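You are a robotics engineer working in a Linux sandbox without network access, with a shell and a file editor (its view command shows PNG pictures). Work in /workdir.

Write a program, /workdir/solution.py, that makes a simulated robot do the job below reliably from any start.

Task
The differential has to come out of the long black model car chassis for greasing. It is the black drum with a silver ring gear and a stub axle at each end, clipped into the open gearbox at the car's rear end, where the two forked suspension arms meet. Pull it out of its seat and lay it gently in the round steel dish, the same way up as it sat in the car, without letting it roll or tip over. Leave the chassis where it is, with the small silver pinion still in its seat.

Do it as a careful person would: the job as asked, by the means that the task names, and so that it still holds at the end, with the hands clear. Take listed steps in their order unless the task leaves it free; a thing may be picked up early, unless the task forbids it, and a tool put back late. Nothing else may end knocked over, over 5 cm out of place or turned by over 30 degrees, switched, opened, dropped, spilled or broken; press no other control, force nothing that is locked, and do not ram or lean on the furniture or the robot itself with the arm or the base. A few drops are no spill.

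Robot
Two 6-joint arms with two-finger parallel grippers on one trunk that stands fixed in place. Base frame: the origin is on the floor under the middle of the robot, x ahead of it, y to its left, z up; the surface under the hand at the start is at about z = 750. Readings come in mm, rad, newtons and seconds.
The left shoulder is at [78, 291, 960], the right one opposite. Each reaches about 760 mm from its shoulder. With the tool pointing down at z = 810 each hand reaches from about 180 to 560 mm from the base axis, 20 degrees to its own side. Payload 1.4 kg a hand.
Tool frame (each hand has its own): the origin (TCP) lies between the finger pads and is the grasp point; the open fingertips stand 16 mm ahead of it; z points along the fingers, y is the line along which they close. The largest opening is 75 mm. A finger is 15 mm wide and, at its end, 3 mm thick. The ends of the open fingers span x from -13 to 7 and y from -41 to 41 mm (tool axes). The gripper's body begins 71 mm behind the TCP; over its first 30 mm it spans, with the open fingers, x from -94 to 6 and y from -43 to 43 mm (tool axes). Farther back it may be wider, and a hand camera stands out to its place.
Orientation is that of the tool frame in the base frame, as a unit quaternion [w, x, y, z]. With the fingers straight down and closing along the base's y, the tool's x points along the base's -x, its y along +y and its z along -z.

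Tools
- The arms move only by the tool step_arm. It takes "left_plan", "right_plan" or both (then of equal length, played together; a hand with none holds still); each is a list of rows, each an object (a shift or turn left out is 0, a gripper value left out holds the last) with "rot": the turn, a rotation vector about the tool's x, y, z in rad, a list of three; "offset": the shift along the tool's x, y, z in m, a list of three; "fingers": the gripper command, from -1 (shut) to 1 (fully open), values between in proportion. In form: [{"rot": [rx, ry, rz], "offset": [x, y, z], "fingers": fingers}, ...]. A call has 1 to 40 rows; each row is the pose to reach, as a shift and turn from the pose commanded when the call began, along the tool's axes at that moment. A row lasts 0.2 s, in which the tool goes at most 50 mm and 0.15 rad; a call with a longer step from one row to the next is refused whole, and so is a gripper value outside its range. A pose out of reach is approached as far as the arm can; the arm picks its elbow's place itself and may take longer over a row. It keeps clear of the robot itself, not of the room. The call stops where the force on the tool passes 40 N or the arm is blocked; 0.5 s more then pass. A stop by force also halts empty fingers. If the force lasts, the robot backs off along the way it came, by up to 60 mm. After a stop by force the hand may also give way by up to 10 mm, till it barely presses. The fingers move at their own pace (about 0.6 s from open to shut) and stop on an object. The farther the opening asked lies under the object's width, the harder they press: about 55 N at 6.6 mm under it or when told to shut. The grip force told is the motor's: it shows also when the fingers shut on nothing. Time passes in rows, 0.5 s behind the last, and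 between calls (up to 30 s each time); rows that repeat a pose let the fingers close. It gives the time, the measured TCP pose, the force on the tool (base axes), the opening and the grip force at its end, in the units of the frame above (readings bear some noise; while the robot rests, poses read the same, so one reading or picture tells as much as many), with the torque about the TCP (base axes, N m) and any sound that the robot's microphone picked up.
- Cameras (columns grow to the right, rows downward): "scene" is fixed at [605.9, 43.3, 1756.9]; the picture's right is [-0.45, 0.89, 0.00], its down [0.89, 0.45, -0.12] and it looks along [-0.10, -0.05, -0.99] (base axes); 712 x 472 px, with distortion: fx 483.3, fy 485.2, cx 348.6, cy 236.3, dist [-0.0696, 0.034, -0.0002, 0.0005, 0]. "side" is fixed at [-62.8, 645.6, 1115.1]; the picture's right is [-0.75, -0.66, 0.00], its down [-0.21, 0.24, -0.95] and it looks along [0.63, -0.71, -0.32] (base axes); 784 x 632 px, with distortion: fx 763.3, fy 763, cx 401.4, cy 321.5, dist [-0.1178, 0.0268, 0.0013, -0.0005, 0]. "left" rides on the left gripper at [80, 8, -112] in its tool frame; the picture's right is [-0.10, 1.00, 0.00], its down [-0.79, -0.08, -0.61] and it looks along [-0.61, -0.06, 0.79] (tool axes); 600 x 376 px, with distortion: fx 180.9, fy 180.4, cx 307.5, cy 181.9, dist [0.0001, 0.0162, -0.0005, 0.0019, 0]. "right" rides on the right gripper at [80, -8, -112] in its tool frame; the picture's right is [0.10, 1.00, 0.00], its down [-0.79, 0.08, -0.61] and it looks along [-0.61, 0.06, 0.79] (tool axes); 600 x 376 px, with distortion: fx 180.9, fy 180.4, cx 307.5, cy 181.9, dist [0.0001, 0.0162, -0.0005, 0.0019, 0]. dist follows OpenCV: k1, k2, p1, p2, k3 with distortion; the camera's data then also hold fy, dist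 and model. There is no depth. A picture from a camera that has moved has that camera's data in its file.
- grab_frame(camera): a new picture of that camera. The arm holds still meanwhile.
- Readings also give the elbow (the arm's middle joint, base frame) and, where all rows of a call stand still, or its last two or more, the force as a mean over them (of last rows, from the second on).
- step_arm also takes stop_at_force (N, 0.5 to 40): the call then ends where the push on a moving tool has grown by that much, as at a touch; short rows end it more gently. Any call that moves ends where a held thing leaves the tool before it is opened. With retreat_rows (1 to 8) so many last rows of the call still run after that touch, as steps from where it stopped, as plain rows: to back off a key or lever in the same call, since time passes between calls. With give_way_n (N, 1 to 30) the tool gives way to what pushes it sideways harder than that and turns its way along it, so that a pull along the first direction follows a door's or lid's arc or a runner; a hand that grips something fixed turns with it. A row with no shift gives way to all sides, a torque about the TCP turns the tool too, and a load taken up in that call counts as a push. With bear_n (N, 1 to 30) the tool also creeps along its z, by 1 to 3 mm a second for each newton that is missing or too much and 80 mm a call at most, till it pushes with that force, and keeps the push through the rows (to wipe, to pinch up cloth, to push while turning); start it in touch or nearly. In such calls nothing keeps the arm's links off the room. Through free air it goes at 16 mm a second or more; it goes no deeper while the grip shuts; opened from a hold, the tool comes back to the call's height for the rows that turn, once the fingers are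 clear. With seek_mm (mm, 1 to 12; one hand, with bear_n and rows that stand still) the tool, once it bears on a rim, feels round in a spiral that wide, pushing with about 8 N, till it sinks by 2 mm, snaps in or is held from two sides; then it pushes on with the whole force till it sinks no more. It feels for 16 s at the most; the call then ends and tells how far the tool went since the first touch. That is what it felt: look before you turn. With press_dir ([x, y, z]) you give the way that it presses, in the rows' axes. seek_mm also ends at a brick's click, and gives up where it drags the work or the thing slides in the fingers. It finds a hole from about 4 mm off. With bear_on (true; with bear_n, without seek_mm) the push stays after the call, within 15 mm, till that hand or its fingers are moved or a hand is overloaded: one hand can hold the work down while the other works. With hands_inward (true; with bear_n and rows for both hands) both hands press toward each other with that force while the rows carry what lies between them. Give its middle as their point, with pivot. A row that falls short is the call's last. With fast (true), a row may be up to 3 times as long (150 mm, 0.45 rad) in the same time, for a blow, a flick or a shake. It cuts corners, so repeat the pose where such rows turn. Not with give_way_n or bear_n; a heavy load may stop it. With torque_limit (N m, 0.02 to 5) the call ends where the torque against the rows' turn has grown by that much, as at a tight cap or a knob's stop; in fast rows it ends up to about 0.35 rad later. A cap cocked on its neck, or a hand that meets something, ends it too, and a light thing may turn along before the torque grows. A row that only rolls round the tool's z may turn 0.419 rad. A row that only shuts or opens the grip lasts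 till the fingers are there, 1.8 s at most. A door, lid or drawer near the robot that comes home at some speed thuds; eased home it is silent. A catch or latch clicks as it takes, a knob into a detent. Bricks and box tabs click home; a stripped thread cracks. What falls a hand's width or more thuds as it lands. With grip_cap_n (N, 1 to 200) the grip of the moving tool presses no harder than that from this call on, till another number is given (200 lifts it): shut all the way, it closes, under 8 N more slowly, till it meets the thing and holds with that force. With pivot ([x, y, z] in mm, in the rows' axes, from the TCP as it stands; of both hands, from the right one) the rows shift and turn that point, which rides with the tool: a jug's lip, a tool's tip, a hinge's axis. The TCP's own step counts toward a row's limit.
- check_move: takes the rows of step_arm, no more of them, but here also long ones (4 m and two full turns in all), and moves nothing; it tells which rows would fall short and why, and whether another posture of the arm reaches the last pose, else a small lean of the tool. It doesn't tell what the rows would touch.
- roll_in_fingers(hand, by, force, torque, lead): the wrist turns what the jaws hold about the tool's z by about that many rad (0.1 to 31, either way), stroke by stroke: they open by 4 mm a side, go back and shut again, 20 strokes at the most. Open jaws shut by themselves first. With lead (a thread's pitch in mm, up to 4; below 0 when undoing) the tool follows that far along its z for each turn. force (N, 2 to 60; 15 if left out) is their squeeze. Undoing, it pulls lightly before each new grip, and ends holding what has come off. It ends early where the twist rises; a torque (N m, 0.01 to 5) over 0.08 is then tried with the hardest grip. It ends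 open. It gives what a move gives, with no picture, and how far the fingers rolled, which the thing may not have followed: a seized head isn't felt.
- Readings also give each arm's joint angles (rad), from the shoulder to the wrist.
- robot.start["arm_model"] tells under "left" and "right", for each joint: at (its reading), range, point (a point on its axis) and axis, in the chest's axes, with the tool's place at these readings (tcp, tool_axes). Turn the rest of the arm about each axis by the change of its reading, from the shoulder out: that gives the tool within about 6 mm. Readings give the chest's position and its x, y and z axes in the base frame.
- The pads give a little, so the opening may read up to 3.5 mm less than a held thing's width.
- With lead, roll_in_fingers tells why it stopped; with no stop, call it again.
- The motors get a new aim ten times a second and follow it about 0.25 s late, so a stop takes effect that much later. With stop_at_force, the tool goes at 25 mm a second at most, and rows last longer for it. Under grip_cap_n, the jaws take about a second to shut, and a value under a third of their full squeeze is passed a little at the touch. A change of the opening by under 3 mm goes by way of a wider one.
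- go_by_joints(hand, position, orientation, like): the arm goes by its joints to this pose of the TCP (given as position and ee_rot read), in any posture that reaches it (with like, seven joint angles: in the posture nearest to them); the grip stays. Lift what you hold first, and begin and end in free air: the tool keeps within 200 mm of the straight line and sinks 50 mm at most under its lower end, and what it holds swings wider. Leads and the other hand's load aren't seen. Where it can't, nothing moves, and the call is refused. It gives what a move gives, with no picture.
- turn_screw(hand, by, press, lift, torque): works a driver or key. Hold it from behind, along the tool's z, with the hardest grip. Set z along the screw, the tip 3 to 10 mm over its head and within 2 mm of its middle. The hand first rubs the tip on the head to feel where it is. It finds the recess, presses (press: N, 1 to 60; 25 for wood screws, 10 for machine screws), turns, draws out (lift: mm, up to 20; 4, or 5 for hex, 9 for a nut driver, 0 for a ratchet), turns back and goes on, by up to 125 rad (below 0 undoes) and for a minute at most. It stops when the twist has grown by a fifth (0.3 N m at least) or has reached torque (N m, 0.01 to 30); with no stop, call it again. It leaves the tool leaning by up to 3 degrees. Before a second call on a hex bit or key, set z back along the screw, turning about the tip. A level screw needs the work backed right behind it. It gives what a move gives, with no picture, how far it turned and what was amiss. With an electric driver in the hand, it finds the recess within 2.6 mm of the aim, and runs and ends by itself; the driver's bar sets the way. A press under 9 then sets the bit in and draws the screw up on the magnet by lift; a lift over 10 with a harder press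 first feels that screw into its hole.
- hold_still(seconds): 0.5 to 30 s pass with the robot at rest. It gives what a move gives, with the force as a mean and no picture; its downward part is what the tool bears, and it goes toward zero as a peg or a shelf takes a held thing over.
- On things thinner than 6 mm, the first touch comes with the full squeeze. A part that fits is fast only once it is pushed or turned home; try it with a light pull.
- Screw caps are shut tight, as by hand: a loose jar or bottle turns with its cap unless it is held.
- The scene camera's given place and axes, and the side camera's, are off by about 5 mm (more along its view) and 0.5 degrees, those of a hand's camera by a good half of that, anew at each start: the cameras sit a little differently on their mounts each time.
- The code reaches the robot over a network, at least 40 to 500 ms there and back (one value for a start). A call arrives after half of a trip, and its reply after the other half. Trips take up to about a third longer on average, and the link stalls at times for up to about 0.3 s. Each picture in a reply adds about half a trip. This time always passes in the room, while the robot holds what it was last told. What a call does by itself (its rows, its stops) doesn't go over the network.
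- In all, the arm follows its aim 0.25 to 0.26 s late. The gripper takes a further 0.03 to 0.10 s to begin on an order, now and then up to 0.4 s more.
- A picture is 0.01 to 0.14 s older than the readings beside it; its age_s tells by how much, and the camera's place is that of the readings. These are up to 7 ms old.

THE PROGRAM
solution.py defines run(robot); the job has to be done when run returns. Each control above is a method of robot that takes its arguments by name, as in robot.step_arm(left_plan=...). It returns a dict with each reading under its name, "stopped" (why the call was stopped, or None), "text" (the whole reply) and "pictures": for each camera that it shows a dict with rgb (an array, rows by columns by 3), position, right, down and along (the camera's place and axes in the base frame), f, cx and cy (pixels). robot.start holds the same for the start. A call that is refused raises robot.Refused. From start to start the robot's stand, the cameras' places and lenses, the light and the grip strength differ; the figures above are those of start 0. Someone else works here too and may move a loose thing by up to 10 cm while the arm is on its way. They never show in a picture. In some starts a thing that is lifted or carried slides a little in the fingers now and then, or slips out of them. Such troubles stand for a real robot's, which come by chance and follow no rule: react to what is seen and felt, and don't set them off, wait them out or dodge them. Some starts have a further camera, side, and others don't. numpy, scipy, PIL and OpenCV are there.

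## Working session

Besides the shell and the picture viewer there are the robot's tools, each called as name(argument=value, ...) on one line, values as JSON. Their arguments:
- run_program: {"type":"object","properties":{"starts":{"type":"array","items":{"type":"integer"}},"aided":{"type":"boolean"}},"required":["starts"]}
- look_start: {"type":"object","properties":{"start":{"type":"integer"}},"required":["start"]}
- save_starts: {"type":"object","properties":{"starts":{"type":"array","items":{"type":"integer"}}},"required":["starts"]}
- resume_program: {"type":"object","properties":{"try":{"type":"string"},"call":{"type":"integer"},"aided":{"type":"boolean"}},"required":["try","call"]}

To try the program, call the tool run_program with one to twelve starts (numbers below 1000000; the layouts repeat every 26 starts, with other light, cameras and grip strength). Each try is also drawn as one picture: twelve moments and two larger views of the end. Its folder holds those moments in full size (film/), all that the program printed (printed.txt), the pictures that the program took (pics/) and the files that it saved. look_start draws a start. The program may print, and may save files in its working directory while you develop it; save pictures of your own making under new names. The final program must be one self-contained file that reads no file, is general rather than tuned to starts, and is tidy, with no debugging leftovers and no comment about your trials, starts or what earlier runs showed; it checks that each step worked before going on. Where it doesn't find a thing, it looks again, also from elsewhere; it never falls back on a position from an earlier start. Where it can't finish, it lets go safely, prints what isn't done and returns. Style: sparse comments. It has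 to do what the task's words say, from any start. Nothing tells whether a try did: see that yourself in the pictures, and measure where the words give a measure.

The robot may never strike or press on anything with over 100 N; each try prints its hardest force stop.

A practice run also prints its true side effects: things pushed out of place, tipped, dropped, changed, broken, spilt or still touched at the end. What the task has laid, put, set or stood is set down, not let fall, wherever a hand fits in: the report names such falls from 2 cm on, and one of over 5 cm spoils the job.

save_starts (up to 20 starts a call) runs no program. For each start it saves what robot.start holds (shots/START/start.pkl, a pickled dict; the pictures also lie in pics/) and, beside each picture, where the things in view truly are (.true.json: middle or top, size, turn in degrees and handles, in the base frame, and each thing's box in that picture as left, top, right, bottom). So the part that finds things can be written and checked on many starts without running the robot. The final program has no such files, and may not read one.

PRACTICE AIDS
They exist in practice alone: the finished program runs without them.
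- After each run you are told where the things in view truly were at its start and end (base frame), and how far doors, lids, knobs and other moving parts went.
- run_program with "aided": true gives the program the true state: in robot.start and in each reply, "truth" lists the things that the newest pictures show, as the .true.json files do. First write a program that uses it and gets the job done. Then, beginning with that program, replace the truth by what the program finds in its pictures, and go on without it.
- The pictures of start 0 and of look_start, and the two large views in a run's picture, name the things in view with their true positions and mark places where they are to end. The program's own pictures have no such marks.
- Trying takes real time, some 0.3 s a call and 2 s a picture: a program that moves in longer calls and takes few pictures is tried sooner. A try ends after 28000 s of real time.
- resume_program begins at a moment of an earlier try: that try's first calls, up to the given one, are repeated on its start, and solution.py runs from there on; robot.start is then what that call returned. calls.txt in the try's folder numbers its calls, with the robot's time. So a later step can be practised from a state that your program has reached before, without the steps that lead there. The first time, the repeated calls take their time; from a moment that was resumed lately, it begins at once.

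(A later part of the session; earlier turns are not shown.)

```bash
cd /workdir; ls; ls dev; wc -l dev/p*.py; cat dev/mk.py; ls runs | tail
```

```text
dev
pics
runs
shots
solution.py
start0
S0.npy
S1.npy
S2.npy
a.png
b.png
ba0.pkl
ba0.py
ba1.py
ba2.py
base1.py
c.png
coll.py
common.py
dbg.py
diffdata.py
difffn.py
diffviews.pkl
dishdata.py
dishfits.pkl
dishfn.py
dishviews.pkl
ed.py
exp.py
explore_base.py
fingers.npy
hand.py
kin.py
mk.py
mk1.py
model0.py
n.sh
p0_head.py
p0_old.py
p1_b.py
p1_c.py
p1_old.py
p1_vision.py
p2_arm.py
p2_b.py
p2_c.py
p2_old.py
p3_b.py
p3_c.py
p3_job.py
p3_old.py
probe.py
proto1.py
proto2.py
proto3.py
r.sh
rightviews.pkl
summ.py
t.py
t2.py
trk.py
views1.pkl
vis.py
    35 dev/p0_head.py
    27 dev/p0_old.py
   357 dev/p1_b.py
   374 dev/p1_c.py
   241 dev/p1_old.py
   374 dev/p1_vision.py
   158 dev/p2_arm.py
   146 dev/p2_b.py
   153 dev/p2_c.py
   139 dev/p2_old.py
   368 dev/p3_b.py
   445 dev/p3_c.py
   468 dev/p3_job.py
   145 dev/p3_old.py
    21 dev/probe.py
    76 dev/proto1.py
    33 dev/proto2.py
    53 dev/proto3.py
  3613 total
import numpy as np,sys,re,textwrap
d='/workdir/dev/'
final='final' in sys.argv
def table(name,rows,per):
    items=['('+', '.join('%g'%(round(float(v),1)+0) for v in r)+')' for r in rows]
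    return name+' = [\n'+''.join('    '+', '.join(items[i:i+per])+',\n' for i in range(0,len(items),per))+']\n'
V=np.load(d+'fingers.npy')
s=open(d+'p0_head.py').read()
s+='# Edges that stand out against the table: start, end, radius of the rod (or 0).\n'+table('CAR_EDGES',np.load(d+'S2.npy'),2)
s+="# The outlines of the left hand's fingers in the tool's frame, y from each finger's inner face.\nFINGER_EDGES = [\n"
for c in V: s+='    ['+', '.join('('+', '.join('%g'%(round(float(v),1)+0) for v in p)+')' for p in c)+'],\n'
s+=']\n\n\n'
for f in ('p1_vision.py','p2_arm.py','p3_job.py'): s+=open(d+f).read()
for a in sys.argv[1:]:
    if '=' in a: s+='\n'+a+'\n'
if final: s=''.join(l for l in s.splitlines(True) if '# DBG' not in l)
else: s+=open(d+'dbg.py').read()
open('/workdir/solution.py','w').write(s)
027_start36
027_start37
027_start38
028_start39
028_start40
028_start41
028_start42
029_start43
029_start44
029_start45
```

```bash
cd /workdir/dev; cat p0_head.py; cat p1_vision.py
```

```text
"""Takes the differential out of the model car and lays it in the steel dish (lengths in mm)."""
from contextlib import suppress
from itertools import product

import cv2
import numpy as np
from numpy.linalg import inv, norm
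from scipy.ndimage import gaussian_filter1d, map_coordinates
from scipy.spatial.transform import Rotation

SCORE = {}  # DBG
TABLE = 750
SEAT_HEIGHT = TABLE + 32
RIM_HEIGHT = TABLE + 20
RIM_RADIUS, FLOOR_RADIUS, DISH_DEPTH = 51, 41.5, 17
FOOT_RADIUS, FOOT_DEPTH = 45, 18.5
LYING_HEIGHT = TABLE + 14
ALONG_AXLE, ACROSS_AXLE = (58.7, 63.7), (4, 36)  # the openings of a good grip
SLOT_ANGLE = -55  # of the slot in the stub beside the gear, round the axle from straight up
GEAR, PINION = (-4, 9), (24, 0)  # where they gleam in the gearbox
OPEN, FINGERTIP = 75, 16
JOINT_STIFFNESS = 1000 * np.array([80, 80, 80, 80, 10, 10, 10])  # N mm / rad

# The differential's parts as they look: from and to along the axle (the gear at +y), radius, shade.
DARK, GROUND, SILVER = 0, 1, 2
PARTS = [(-29.7, -18.4, 3.9, DARK), (-18.4, -13.1, 5, SILVER), (-13.1, -8, 4.4, DARK), (-8, 6, 10.4, DARK),
         (6, 8.5, 16.5, SILVER), (8.5, 11.4, 15.7, SILVER), (11.4, 18, 5, SILVER), (18, 29.7, 3.9, DARK)]

# The car's shape, from the middle of the seated differential: x to the nose, y left, z up.
SILHOUETTE = [(-61, 57), (36, 57), (36, 90), (266, 90), (294, 66), (303, 28), (438, 17), (438, -18),
              (303, -33), (294, -68), (266, -93), (36, -93), (36, -60), (-61, -60)]
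WINDOW = [(152, 17), (212, 17), (212, -23), (152, -23)]
# The tops of the suspension arms, the block and the gearbox: start, end, 0.
RIDGES = [(60, 10, -2, -35, 60, -1, 0), (60, -12, -2, -41, -69, 1, 0), (-62, -9, 0, 30, -17, 4, 0),
          (-62, 9, 0, 30, 17, 4, 0), (-45, 0, 5, 30, 0, 5, 0)]
def pose(rot=None, at=(0, 0, 0)):
    T = np.eye(4)
    T[:3, 3] = at
    if rot is not None:
        T[:3, :3] = rot
    return T


def shift(x, y, z):
    return pose(at=(x, y, z))


def turn(axis, degrees):
    return pose(Rotation.from_euler(axis, degrees, degrees=True).as_matrix())


def apply(T, points):
    return np.asarray(points, float) @ T[:3, :3].T + T[:3, 3]


def twist(x):
    return pose(Rotation.from_rotvec(x[:3]).as_matrix(), x[3:6])


def untwist(T):
    return np.r_[Rotation.from_matrix(T[:3, :3]).as_rotvec(), T[:3, 3]]


def apart(A, B):
    return norm(A[:3, 3] - B[:3, 3])


def unit(v):
    return v / (norm(v, axis=-1, keepdims=True) + 1e-9)


def wrap(degrees, period=360):
    return (degrees + period / 2) % period - period / 2


def level(axle, at):
    """The frame with its y along an axle and its x level."""
    x = unit(np.cross(axle, (0, 0, 1)))
    return pose(np.c_[x, axle, np.cross(x, axle)], at)


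def unrolled(T):
    return level(T[:3, 1], T[:3, 3])


def roll_of(T):
    x, _, z = unrolled(T)[:3, :3].T @ T[:3, 2]
    return np.degrees(np.arctan2(x, z))


def yaw_of(T):
    return np.degrees(np.arctan2(-T[0, 1], T[1, 1]))


def rise_of(T):
    return np.degrees(np.arcsin(T[2, 1]))


class View:
    """A picture with its camera's pose T."""

    def __init__(self, picture):
        self.lens = picture
        axes = np.array([picture['right'], picture['down'], picture['along']], float).T
        self.T = pose(Rotation.from_matrix(axes).as_matrix(), picture['position'])
        self.grey = cv2.GaussianBlur(picture['rgb'].astype(np.float32).mean(2), (0, 0), 0.6)
        self.white = np.percentile(self.grey, 70)
        self.hidden = np.zeros(self.grey.shape, bool)

    def hide(self, points):
        """Ignores the part of the picture that the hull of these points (camera frame) covers."""
        mask = np.zeros(self.grey.shape, np.uint8)
        cv2.fillConvexPoly(mask, cv2.convexHull(np.round(self.pixels(points)).astype(np.int32)), 1)
        self.hidden |= cv2.dilate(mask, np.ones((5, 5))) > 0

    def pixels(self, points):
        c = self.lens
        depth = np.maximum(points[..., 2], 1)
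        x, y = np.clip(points[..., 0] / depth, -2, 2), np.clip(points[..., 1] / depth, -2, 2)
        k1, k2, p1, p2, k3 = c['dist']
        r = x * x + y * y
        gain = 1 + k1 * r + k2 * r ** 2 + k3 * r ** 3
        return np.stack([c['f'] * (x * gain + 2 * p1 * x * y + p2 * (r + 2 * x * x)) + c['cx'],
                         c['fy'] * (y * gain + p1 * (r + 2 * y * y) + 2 * p2 * x * y) + c['cy']], -1)

    def read(self, uv):
        return map_coordinates(np.where(self.hidden, np.nan, self.grey), [uv[..., 1], uv[..., 0]], order=1, cval=np.nan)

    def plan(self, frame, xs, ys):
        """The picture laid onto the xy plane of a frame; NaN where it shows nothing."""
        X, Y = np.meshgrid(xs, ys)
        return self.read(self.pixels(apply(inv(self.T) @ frame, np.dstack([X, Y, 0 * X])))) / self.white


def edge_points(segments, spacing=2.5):
    """Rows of point, direction and rod radius along segments (start, end, rod radius)."""
    rows = []
    for s in np.asarray(segments, float):
        length = norm(s[3:6] - s[:3])
        trim = min(1.5, length / 3)
        way = (s[3:6] - s[:3]) / length
        for d in np.linspace(trim, length - trim, max(2, int((length - 2 * trim) / spacing) + 1)):
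            rows.append(np.r_[s[:3] + d * way, way, s[6]])
    return np.array(rows)


def outline(view, T, model):
    """Pixels and outward normals of a model's edges; T is the model in the camera."""
    points, ways = apply(T, model[:, :3]), model[:, 3:6] @ T[:3, :3].T
    along = unit(view.pixels(points + ways) - view.pixels(points))
    return view.pixels(points + unit(np.cross(ways, points)) * model[:, 6:]), along[:, ::-1] * [1, -1]


def profiles(view, uv, normals, reach):
    steps = np.arange(-reach - 2, reach + 2.01, 0.5)
    values = view.read(uv[:, None] + normals[:, None] * steps[None, :, None])
    return steps[4:-4], np.nan_to_num(values), ~np.isnan(values).any(1)


def dark_edges(view, uv, normals, reach, contrast=0.55):
    """The steps from a dark thing to the bright table that lie nearest to an outline."""
    steps, values, ok = profiles(view, uv, normals, reach)
    inside, outside = values[:, :-8], values[:, 8:]
    valid = (inside < contrast * outside) & (outside > 0.3 * view.white)
    score = valid * (values[:, 5:-3] - values[:, 3:-5]) * np.exp(-0.5 * (steps / reach) ** 2)
    best, rows = score.argmax(1), np.arange(len(uv))
    ok &= (score[rows, best] > 0.05 * view.white) & (best > 0) & (best < len(steps) - 1)
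    rise = np.maximum(np.diff(values[rows[:, None], best[:, None] + np.arange(9)]), 0) ** 2
    fine = rise @ (np.arange(8) - 3.5) / 2 / (rise.sum(1) + 1e-9)
    return uv + normals * (steps[best] + fine)[:, None], ok


def finger_edges(view, uv, normals, reach):
    return dark_edges(view, uv, normals, reach, 0.7)


def fit(view, guess, model, find, reaches, spread):
    """Robust fit of a model's pose in the camera; also gives which edge points agree."""
    x = np.zeros(7)  # turn, shift and the picture's edge bias
    prior = np.diag(1 / np.r_[spread, 0.3] ** 2)
    for reach in reaches:
        uv, normals = outline(view, guess @ twist(x), model)
        found, ok = find(view, uv, normals, reach)

        def misfit(x):
            return ((outline(view, guess @ twist(x), model)[0] - found) * normals).sum(1) + x[6]

        r = misfit(x)
        J = np.stack([(misfit(x + e) - r) / e.sum() for e in np.diag([1e-4] * 3 + [1e-2] * 4)], 1)
        dx = np.zeros(7)
        for scale in (0.6, 0.3, 0.2, 0.2):
            w = 2 * ok / (1 + ((r + J @ dx) / (scale * reach)) ** 2) ** 2
            dx = -np.linalg.solve(J.T @ (J * w[:, None]) + prior, J.T @ (w * r) + prior @ x)
        x = x + dx
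    return guess @ twist(x), ok & (np.abs(misfit(x)) < 0.8)


def best_fit(view, guesses, *how):
    return max((fit(view, guess, *how) for guess in guesses), key=lambda f: f[1].sum())


def snap(view, guess, model, span=30):
    """The likeliest poses of a dark model, from a search over turns, distances and picture shifts."""
    level = np.log(np.clip(view.grey / view.white, 0.15, 0.7))
    slopes = np.gradient(cv2.GaussianBlur(level, (0, 0), 2))
    gy, gx = [np.pad(g * ~view.hidden, 4 * span)[::2, ::2].copy() for g in slopes]
    size, found = 2 * span + 1, []
    for angles in product(range(-8, 9, 4), range(-8, 9, 4), range(-9, 10, 3)):
        for scale in 1.07 ** np.arange(-3, 4):
            T = guess @ twist(np.r_[np.radians(angles), 0, 0, 0])
            T[:3, 3] *= scale
            uv, normals = outline(view, T, model)
            cells = np.round(uv / 2).astype(int) + span
            keep = np.unique(cells[:, 0] // 2 * 4096 + cells[:, 1] // 2, return_index=True)[1]
            keep = keep[((cells[keep] >= 0) & (cells[keep] <= np.subtract(gx.shape[::-1], size))).all(1)]
            score = np.zeros((size, size), np.float32)
            for (u, v), (nu, nv) in zip(cells[keep].tolist(), normals[keep].tolist()):
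                score += nu * gx[v:v + size, u:u + size] + nv * gy[v:v + size, u:u + size]
            _, top, _, at = cv2.minMaxLoc(score / np.sqrt(len(keep) + 1))
            found.append((top, shift(*(2 * np.subtract(at, span) * T[2, 3] / view.lens['f']), 0) @ T))
    return [T for _, T in sorted(found, key=lambda f: -f[0])[:16]]


def search_chassis(view):
    """The seat's frame from the chassis's silhouette anywhere on the table, or None."""
    cell, half = 4, 80
    xs, ys = np.arange(-50, 1250, cell), np.arange(-700, 700, cell)
    dark = np.clip((0.55 - view.plan(shift(0, 0, TABLE + 10), xs, ys)) / 0.3, 0, 1)
    dark = np.nan_to_num(dark, nan=0.5).astype(np.float32)
    best = (0.45, None)
    for yaw in range(-60, 61, 3):
        frame = turn('z', yaw) @ shift(-190, 0, 0)
        shape = np.zeros((2 * half + 1,) * 2, np.uint8)
        for corners, value in ((SILHOUETTE, 1), (WINDOW, 0)):
            corners = apply(frame, np.c_[corners, np.zeros(len(corners))])[:, :2] / cell + half
            cv2.fillPoly(shape, [np.round(corners).astype(np.int32)], value)
        inner = shape - cv2.erode(shape, np.ones((9, 9)))
        outer = cv2.dilate(shape, np.ones((9, 9))) - shape
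        kernel = (inner / inner.sum() - outer / outer.sum()).astype(np.float32)
        _, score, _, (i, j) = cv2.minMaxLoc(cv2.filter2D(dark, -1, kernel))
        if score > best[0]:
            best = score, shift(xs[i], ys[j], SEAT_HEIGHT) @ frame
    SCORE['car'] = best[0]  # DBG
    return best[1]


def gleams(view, seat, place):
    """Whether something silver shows at this place of the black chassis."""
    return (view.plan(seat @ shift(*place, 0), np.arange(-6, 7), np.arange(-6, 7)) > 0.3).any()


def search_dish(view, frame, span, heights=(0,)):
    """The rough frame of the dish's rim, within span of a level frame's origin, or None."""
    cell, margin = 2, 30
    xs = np.arange(-span - margin * cell, span + margin * cell, cell)
    spots = np.add.outer(1j * np.arange(-margin, margin + 1), np.arange(-margin, margin + 1)) * cell

    def circles(radius, height):
        plan = view.plan(frame @ shift(0, 0, height), xs, xs)
        gy, gx = np.nan_to_num(np.gradient(cv2.GaussianBlur(np.log(np.maximum(plan, 0.25)), (0, 0), 0.7), cell))
        # Edge directions as doubled angles, so that either sign of contrast counts.
        field = (gx + 1j * gy) ** 2 / (gx ** 2 + gy ** 2 + 0.01 ** 2)
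        ring = np.exp(-0.5 * ((np.abs(spots) - radius) / 1.3) ** 2)
        ring = ring / ring.sum() * np.exp(2j * np.angle(spots))
        return cv2.filter2D(field.real, -1, ring.real) + cv2.filter2D(field.imag, -1, ring.imag)

    scores = np.array([0.6 * circles(RIM_RADIUS, h) + 0.4 * circles(FLOOR_RADIUS, h - DISH_DEPTH) for h in heights])
    scores = scores[:, margin:-margin, margin:-margin]
    k, j, i = np.unravel_index(scores.argmax(), scores.shape)
    SCORE['dish'] = scores.max()  # DBG
    return frame @ shift(xs[i + margin], xs[j + margin], heights[k]) if scores.max() > 0.33 else None


def dish_outline(eye):
    """Edge points of the rim, and of the foot as far as it shows from this place."""
    a = np.radians(np.arange(0, 360, 3))
    rim, foot = [np.c_[r * np.cos(a), r * np.sin(a), z + 0 * a, np.sin(a), -np.cos(a), 0 * a, 0 * a]
                 for r, z in ((RIM_RADIUS, 0), (FOOT_RADIUS, -FOOT_DEPTH))]
    crossing = foot[:, :2] + (eye[:2] - foot[:, :2]) * FOOT_DEPTH / (eye[2] + FOOT_DEPTH)
    return np.vstack([rim, foot[norm(crossing, axis=1) > RIM_RADIUS + 1]])


def crispness(view, uv, normals, reach):
    """How clearly a sharp step of either sign lies at each half pixel along the normals."""
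    across = uv[:, None] + normals[:, None] * np.arange(-reach, reach + 0.1, 0.5)[None, :, None]
    along = (normals[:, ::-1] * [1, -1])[:, None]
    values = np.mean([view.read(across + d * along) for d in (-2, -0.7, 0.7, 2)], 0)
    slope = np.nan_to_num(np.gradient(np.log(np.maximum(values / view.white, 0.12)), 0.5, axis=1))
    return slope ** 2 / (slope ** 2 + 4 * gaussian_filter1d(np.abs(slope), 6) ** 2 + 0.008 ** 2)


def fit_dish(view, guess, reach=30):
    """The rim's frame near a guess, and the share of its visible outline that lies on sharp edges."""
    near, spread = inv(view.T) @ guess, np.array([0.025, 0.025, 0, 6, 6, 6])
    model = dish_outline(inv(near)[:3, 3])
    random = np.random.default_rng(0)
    swarm, x = random.normal(size=(20000, 6)), np.zeros(6)
    for jitter, blur in ((0.25, 3), (0.12, 2), (0.06, 1), (0.03, 0.5), (0, 0.5)):
        uv, normals = outline(view, near @ twist(x * spread), model)
        moves = [((outline(view, near @ twist((x + e / 10) * spread), model)[0] - uv) * normals).sum(1) * 10
                 for e in np.eye(6)]
        table = gaussian_filter1d(crispness(view, uv, normals, reach), blur)
        cells = np.clip(np.round(2 * ((swarm - x) @ moves + reach)).astype(int), 0, 4 * reach)
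        score = table[np.arange(len(uv)), cells].sum(1) / 120
        order = np.argsort(0.002 * (swarm ** 2).sum(1) - score)
        x = swarm[order[0]]
        swarm = np.repeat(swarm[order[:200]], 40, 0) + jitter * random.normal(size=(8000, 6))
    return guess @ twist(x * spread), score[order[0]] * 120 / max(np.isfinite(view.read(uv)).sum(), 80)


def search_clearing(view):
    """A frame on the bare table, in easy reach of the left hand and clear of everything, or None."""
    xs, ys = np.arange(230, 620, 2), np.arange(-50, 500, 2)
    plan = np.maximum(view.plan(shift(0, 0, TABLE), xs, ys), 0.01)
    slope = np.hypot(*np.gradient(cv2.GaussianBlur(np.log(plan), (0, 0), 1)))
    room = 2 * cv2.distanceTransform(np.pad((slope < 0.03) & (plan > 0.4), 1).astype(np.uint8), cv2.DIST_L2, 5)[1:-1, 1:-1]
    score = np.minimum(room, 70) - 0.15 * np.hypot(3 * (xs - 375), ys[:, None] - 300)
    j, i = np.unravel_index(score.argmax(), score.shape)
    SCORE['room'] = room[j, i]  # DBG
    return shift(xs[i], ys[j], LYING_HEIGHT) if room[j, i] > 45 else None


def search_changes(before, view, frame, span=220):
    """Points near a level frame's origin at which two pictures of one camera differ most."""
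    xs = np.arange(-span, span, 2)
    old, new = [np.log(np.maximum(v.plan(frame, xs, xs), 0.12)) for v in (before, view)]
    change = np.maximum(new - cv2.dilate(old, np.ones((3, 3))), cv2.erode(old, np.ones((3, 3))) - new)
    heat = cv2.GaussianBlur(np.clip(np.nan_to_num(change) - 0.3, 0, 1), (0, 0), 7)
    heat *= np.exp(-np.add.outer(xs ** 2, xs ** 2) / span ** 2)
    rows, columns = np.nonzero((heat == cv2.dilate(heat, np.ones((25, 25)))) & (heat > 0.01))
    SCORE['heat'] = np.sort(heat[rows, columns])[::-1].round(3).tolist()  # DBG
    order = np.argsort(-heat[rows, columns])[:3]
    return [apply(frame, (xs[i], xs[j], 0)) for j, i in zip(rows[order], columns[order])]


def differential_marks(slant, distance=170, count=160):
    """The differential's edges, seen with its gear end slanting toward the eye.

    Each row holds a place (along, across), the way to the brighter side, the length that it
    stands for, and the shades on the darker and the brighter side.
    """
    picture, zoom = np.full((400, 800), GROUND, np.uint8), 10
    a = np.linspace(0, 2 * np.pi, 48)
    for *ends, radius, shade in sorted(PARTS, key=lambda part: -abs(sum(part[:2]) / 2 - distance * np.sin(slant))):
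        rings = np.vstack([np.c_[radius * np.cos(a), y + 0 * a, radius * np.sin(a)] for y in ends])
        x, y, z = apply(turn('x', np.degrees(slant)), rings).T
        corners = np.c_[y, x] * zoom / (1 - z[:, None] / distance) + (400, 200)
        cv2.fillConvexPoly(picture, cv2.convexHull(np.round(corners).astype(np.int32)), shade)
    smooth = cv2.GaussianBlur(100 * picture, (0, 0), 3)
    v, u = np.nonzero(cv2.Canny(smooth, 30, 60, L2gradient=True))
    chosen = np.argsort(np.arctan2(v - 200, u - 400))[np.linspace(0, len(u) - 1, count).astype(int)]
    length, v, u = len(u) / count / zoom, v[chosen], u[chosen]
    ways = unit(np.stack(np.gradient(smooth.astype(float))[::-1], -1)[v, u])
    shades = [picture[v + np.int32(s * ways[:, 1]), u + np.int32(s * ways[:, 0])] for s in (-5, 5)]
    return np.c_[(u - 400) / zoom, (v - 200) / zoom, ways, np.full(count, length), shades[0], shades[1]]


MARKS = np.array([differential_marks(s) for s in np.radians(np.arange(-60, 61, 2))])


def likeness(view, middles, axles, reach):
    """How well the picture shows a differential at each of these places (camera frame)."""
    rays = unit(middles)
    across = unit(np.cross(axles, rays))
    axes = np.stack([np.cross(rays, across), across], 1)
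    slants = np.degrees(np.arcsin(np.clip(-(axles * rays).sum(1), -1, 1)))
    marks = MARKS[np.clip(np.round(slants / 2).astype(int) + 30, 0, 60)]
    low, high = [view.read(view.pixels(middles[:, None] + (marks[..., :2] + s * marks[..., 2:4]) @ axes)) / view.white
                 for s in (-reach, reach)]
    dark, silver = marks[..., 5] == DARK, marks[..., 6] == SILVER
    step = np.tanh(2.5 * (high - low) / (high + low + 0.05))
    step = np.where(dark, np.where(silver, 2 * (step - 0.5), step - 0.15), np.maximum(step, 0) - 0.15)
    step -= dark * np.clip(low / 0.3 - 1, 0, 1) + silver * np.clip(2 - high / 0.15, 0, 1)
    return np.nansum(marks[..., 4] * step, 1) / 150


def fit_differential(view, guess, spread):
    """The unrolled frame of a differential near a guess, and its likeness; spread is in x, y, z, yaw and rise."""
    start, spread = np.r_[guess[:3, 3], yaw_of(guess), rise_of(guess)], np.array(spread)
    random, camera = np.random.default_rng(0), inv(view.T)
    swarm = random.normal(size=(int(2000 + 10 * spread[0] * spread[3]), 5)) * spread
    for reach, jitter in ((2.5, 2), (2.2, 1.4), (1.8, 1), (1.5, 0.7), (1.2, 0.4), (1.2, 0.25), (1.2, 0)):
        swarm[:, 2] = np.clip(swarm[:, 2], -2.5 * spread[2], 2.5 * spread[2])
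        middles, (yaw, rise) = swarm[:, :3] + start[:3], np.radians(swarm[:, 3:] + start[3:]).T
        axles = np.c_[-np.sin(yaw) * np.cos(rise), np.cos(yaw) * np.cos(rise), np.sin(rise)]
        score = likeness(view, apply(camera, middles), axles @ view.T[:3, :3], reach)
        order = np.argsort(0.004 * ((swarm / spread) ** 2).sum(1) - score)
        swarm = np.repeat(swarm[order[:150]], 20, 0) + random.normal(size=(3000, 5)) * jitter * (1, 1, 1, 2.5, 2.5)
    return level(unit(axles[order[:20]].mean(0)), middles[order[:20]].mean(0)), score[order[0]]


def slot_light(view, frame):
    """The camera's angle round the axle, and how much of the table shows through the stub's slot."""
    near = inv(view.T) @ frame
    across = unit(np.cross(near[:3, 1], near[:3, 3]))
    slot, stub, table = [view.read(view.pixels(np.array([near[:3, 3] + y * near[:3, 1] + x * across for y, x in places])))
                         for places in ([(26.5, 0), (27.5, 0), (28.5, 0)], [(20.5, 0), (21.5, 0)], [(28, -7), (28, 7), (33, 0)])]
    x, _, z = inv(near)[:3, 3]
    return np.degrees(np.arctan2(x, z)), (slot.mean() - stub.mean()) / np.maximum(np.median(table) - stub.mean(), 5)


def fit_roll(sights, guess):
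    """The likeliest roll, and whether the slot showed; of two rolls a half turn apart, the one nearer the guess."""
    angles, lights = np.transpose(sights)
    rolls = guess + np.arange(-150, 151)
    expected = np.clip(1 - np.abs(wrap(angles - rolls[:, None] - SLOT_ANGLE, 180)) / 15, 0, 0.8)
    misfit = np.nansum((np.clip(lights, 0, 1) - expected) ** 2, 1)
    odds = np.exp((misfit.min() - misfit) / 0.05 - 0.5 * ((rolls - guess) / 45) ** 2)
    return wrap(rolls[gaussian_filter1d(odds, 15).argmax()]), (lights > 0.35).any()
```

```bash
cd /workdir/dev; cat p2_arm.py
```

```text
DOWN = turn('y', 180)
CAR = edge_points(CAR_EDGES)
OBSTACLES = np.vstack([CAR, edge_points(RIDGES)])[:, :3]


class Trouble(Exception):
    """A step didn't work."""


class Arm:
    """One arm. Poses are in the frame of its own readings, which is a little off the room's."""

    def __init__(self, robot, side):
        self.robot, self.side = robot, side
        self.model = robot.start['arm_model'][side]
        self.take(robot.start)
        self.aim, self.widths = self.pose, (0, 0)
        self.told_mount = self.mount = inv(self.pose) @ View(robot.start['pictures'][side]).T

    def take(self, reading):
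        w, x, y, z = reading[self.side + '_ee_rot']
        self.pose = pose(Rotation.from_quat([x, y, z, w]).as_matrix(), reading[self.side + '_position'])
        self.gap, self.force = reading[self.side + '_finger_gap'], reading[self.side + '_ft_force']
        self.joints = np.array(reading[self.side + '_joint angles'])

    def plan(self, poses, gap=None):
        rows = []
        for T in poses:
            x = untwist(inv(self.aim) @ T)
            rows.append({'rot': x[:3].tolist(), 'offset': (x[3:] / 1000).tolist()})
            if gap is not None:
                rows[-1]['fingers'] = float(min(2 * gap / OPEN - 1, 1))
        return {self.side + '_plan': rows}

    def reaches(self, *poses, spare=25):
        """Whether the arm takes these poses with length to spare, as its readings fail near full stretch."""
        farther = [shift(*spare * unit(T[:2, 3] - self.model['point'][0][:2]), 0) @ T for T in poses]
        return 'short' not in self.robot.check_move(**self.plan(list(poses) + farther))['text']

    def play(self, poses, gap=None):
        reply = self.robot.step_arm(**self.plan(poses, gap))
        self.take(reply)
        self.aim = self.pose if reply['stopped'] or 'out of reach' in reply['text'] else poses[-1]
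        if reply['stopped']:
            raise Trouble(f"the {self.side} arm {reply['stopped'].split(';')[0]}")

    def move(self, target, step=30, gap=None, via=()):
        poses = [self.aim]
        for goal, pace in [*via, (target, step)]:
            start, x = poses[-1], untwist(inv(poses[-1]) @ goal)
            count = int(max(norm(x[3:]) / pace, norm(x[:3]) / 0.12)) + 1
            poses += [start @ twist(x * (i + 1) / count) for i in range(count)]
        poses = poses[1:] + [target]
        for first in range(0, len(poses), 40):
            self.play(poses[first:first + 40], gap)

    def steer(self, target, step=15):
        """Moves the aim by what the measured pose lacks, which makes up for the soft joints."""
        self.move(pose(target[:3, :3] @ self.pose[:3, :3].T @ self.aim[:3, :3],
                       self.aim[:3, 3] + target[:3, 3] - self.pose[:3, 3]), step)

    def rise(self, height, step=15):
        self.move(shift(0, 0, height) @ self.aim, step)

    def grip(self, gap):
        self.play([self.aim] * 5, gap)

    def clasp(self, widths):
        """Shuts the fingers on something whose width lies in this range."""
        self.widths = widths
        self.grip(0)
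        if not self.holds():
            raise Trouble('the fingers have missed their hold')

    def holds(self):
        return self.widths[0] < self.gap < self.widths[1]

    def touch_down(self, floor):
        """Lowers the hand until it stops following, as expected at this height, and eases off."""
        stalled, resting = 0, self.aim
        while stalled < (2 if self.pose[2, 3] < floor + 2.5 else 6):
            before = self.pose[2, 3]
            if before < floor - 25:
                raise Trouble('the hand feels no ground')
            self.rise(-2, 1)
            stalled = stalled + 1 if before - self.pose[2, 3] < 0.6 else 0
            resting = resting if stalled else self.aim
            note('lower', self.pose[2, 3] - floor, stalled)  # DBG
        self.move(resting, 2)

    def forward(self, joints):
        T, m = np.eye(4), self.model
        for axis, point, angle in zip(m['axis'], m['point'], joints - m['at']):
            rot = Rotation.from_rotvec(np.multiply(axis, angle)).as_matrix()
            T = T @ pose(rot, point - rot @ point)
        return T @ pose(np.transpose(m['tool_axes']), m['tcp'])

    def flex(self, force):
        """The change of aim that makes the resting fingertips exert this force and no other."""
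        here, tip = self.forward(self.joints), (0, 0, FINGERTIP)
        levers = [(apply(self.forward(self.joints + e), tip) - apply(here, tip)) / 1e-4 for e in np.eye(7) * 1e-4]
        return inv(here) @ self.forward(self.joints + np.dot(levers, force) / JOINT_STIFFNESS)

    def look(self):
        view = View(self.robot.grab_frame(camera=self.side)['pictures'][self.side])
        self.pose = view.T @ inv(self.told_mount)
        view.T = self.pose @ self.mount
        for corners in self.fingers() + [list(product((-94, 6), (-55, 55), (-62, -100)))]:
            view.hide(apply(inv(self.mount), corners))
        return view

    def fingers(self):
        outlines = [np.add(c, [0, sign * self.gap / 2, 0]) for c, sign in zip(FINGER_EDGES, (-1, 1))]
        return outlines if self.side == 'left' else [c[::-1] * [1, -1, 1] for c in outlines]

    def calibrate(self):
        """Finds how the camera sits on the hand, from the open fingers against the table."""
        model = np.vstack([edge_points(np.c_[c[:-1], c[1:], np.zeros(len(c) - 1)], 3) for c in self.fingers()])
        view = self.look()
        view.hidden[:] = False
        T, agree = fit(view, inv(self.told_mount), model, finger_edges, (8, 5, 3, 2), [0.005] * 3 + [2.5] * 3)
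        note('cal', self.side, agree.mean(), fmt(inv(self.told_mount) @ inv(T)))  # DBG
        if agree.mean() < 0.6:
            return False
        self.mount = inv(T)
        return True

    def find_chassis(self, guess):
        """The seat's frame from high above, where the guess may be some centimetres off."""
        view = self.look()
        near = inv(view.T) @ guess
        T, agree = best_fit(view, [near] + snap(view, near, CAR), CAR, dark_edges, (7, 5, 3, 2), [0.1] * 3 + [30] * 3)
        note('car', self.side, 'wide', agree.sum(), fmt(inv(view.T @ T) @ self.pose)[3:], fmt(inv(near) @ T), T=T, mount=self.mount)  # DBG
        if agree.sum() < 200 or (view.T @ T)[2, 2] < np.cos(np.radians(12)):
            raise Trouble(f'the {self.side} camera does not find the chassis')
        return view.T @ T

    def see_chassis(self, guess):
        """The seat's frame within a few millimetres of where it was last seen."""
        view = self.look()
        near = inv(view.T) @ guess
        guesses = [near @ shift(*d) for d in np.vstack([np.zeros(3), 4 * np.eye(3), -4 * np.eye(3)])]
        T, agree = best_fit(view, guesses, CAR, dark_edges, (5, 4, 3, 2), [0.012] * 3 + [4] * 3)
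        note('car', self.side, 'near', agree.sum(), fmt(inv(view.T @ T) @ self.pose)[3:], fmt(inv(near) @ T), T=T, mount=self.mount)  # DBG
        if agree.sum() < (130 if self.side == 'left' else 80) or apart(T, near) > 10:
            raise Trouble(f'the {self.side} camera has lost the chassis')
        return view.T @ T

    def see_dish(self, view, guess):
        """The rim's frame, turned like the guess, wherever the dish stands in view."""
        guesses = [guess, search_dish(view, guess, 160, range(-24, 25, 6))]
        found, score = max((fit_dish(view, g) for g in guesses if g is not None), key=lambda f: f[1])
        note('dish', SCORE['dish'], score, fmt(inv(found) @ self.pose)[3:], fmt(inv(guess) @ found), T=inv(view.T) @ found, mount=self.mount)  # DBG
        if score < 0.35:
            raise Trouble(f'the {self.side} camera has lost the dish')
        return pose(guess[:3, :3], found[:3, 3])
```

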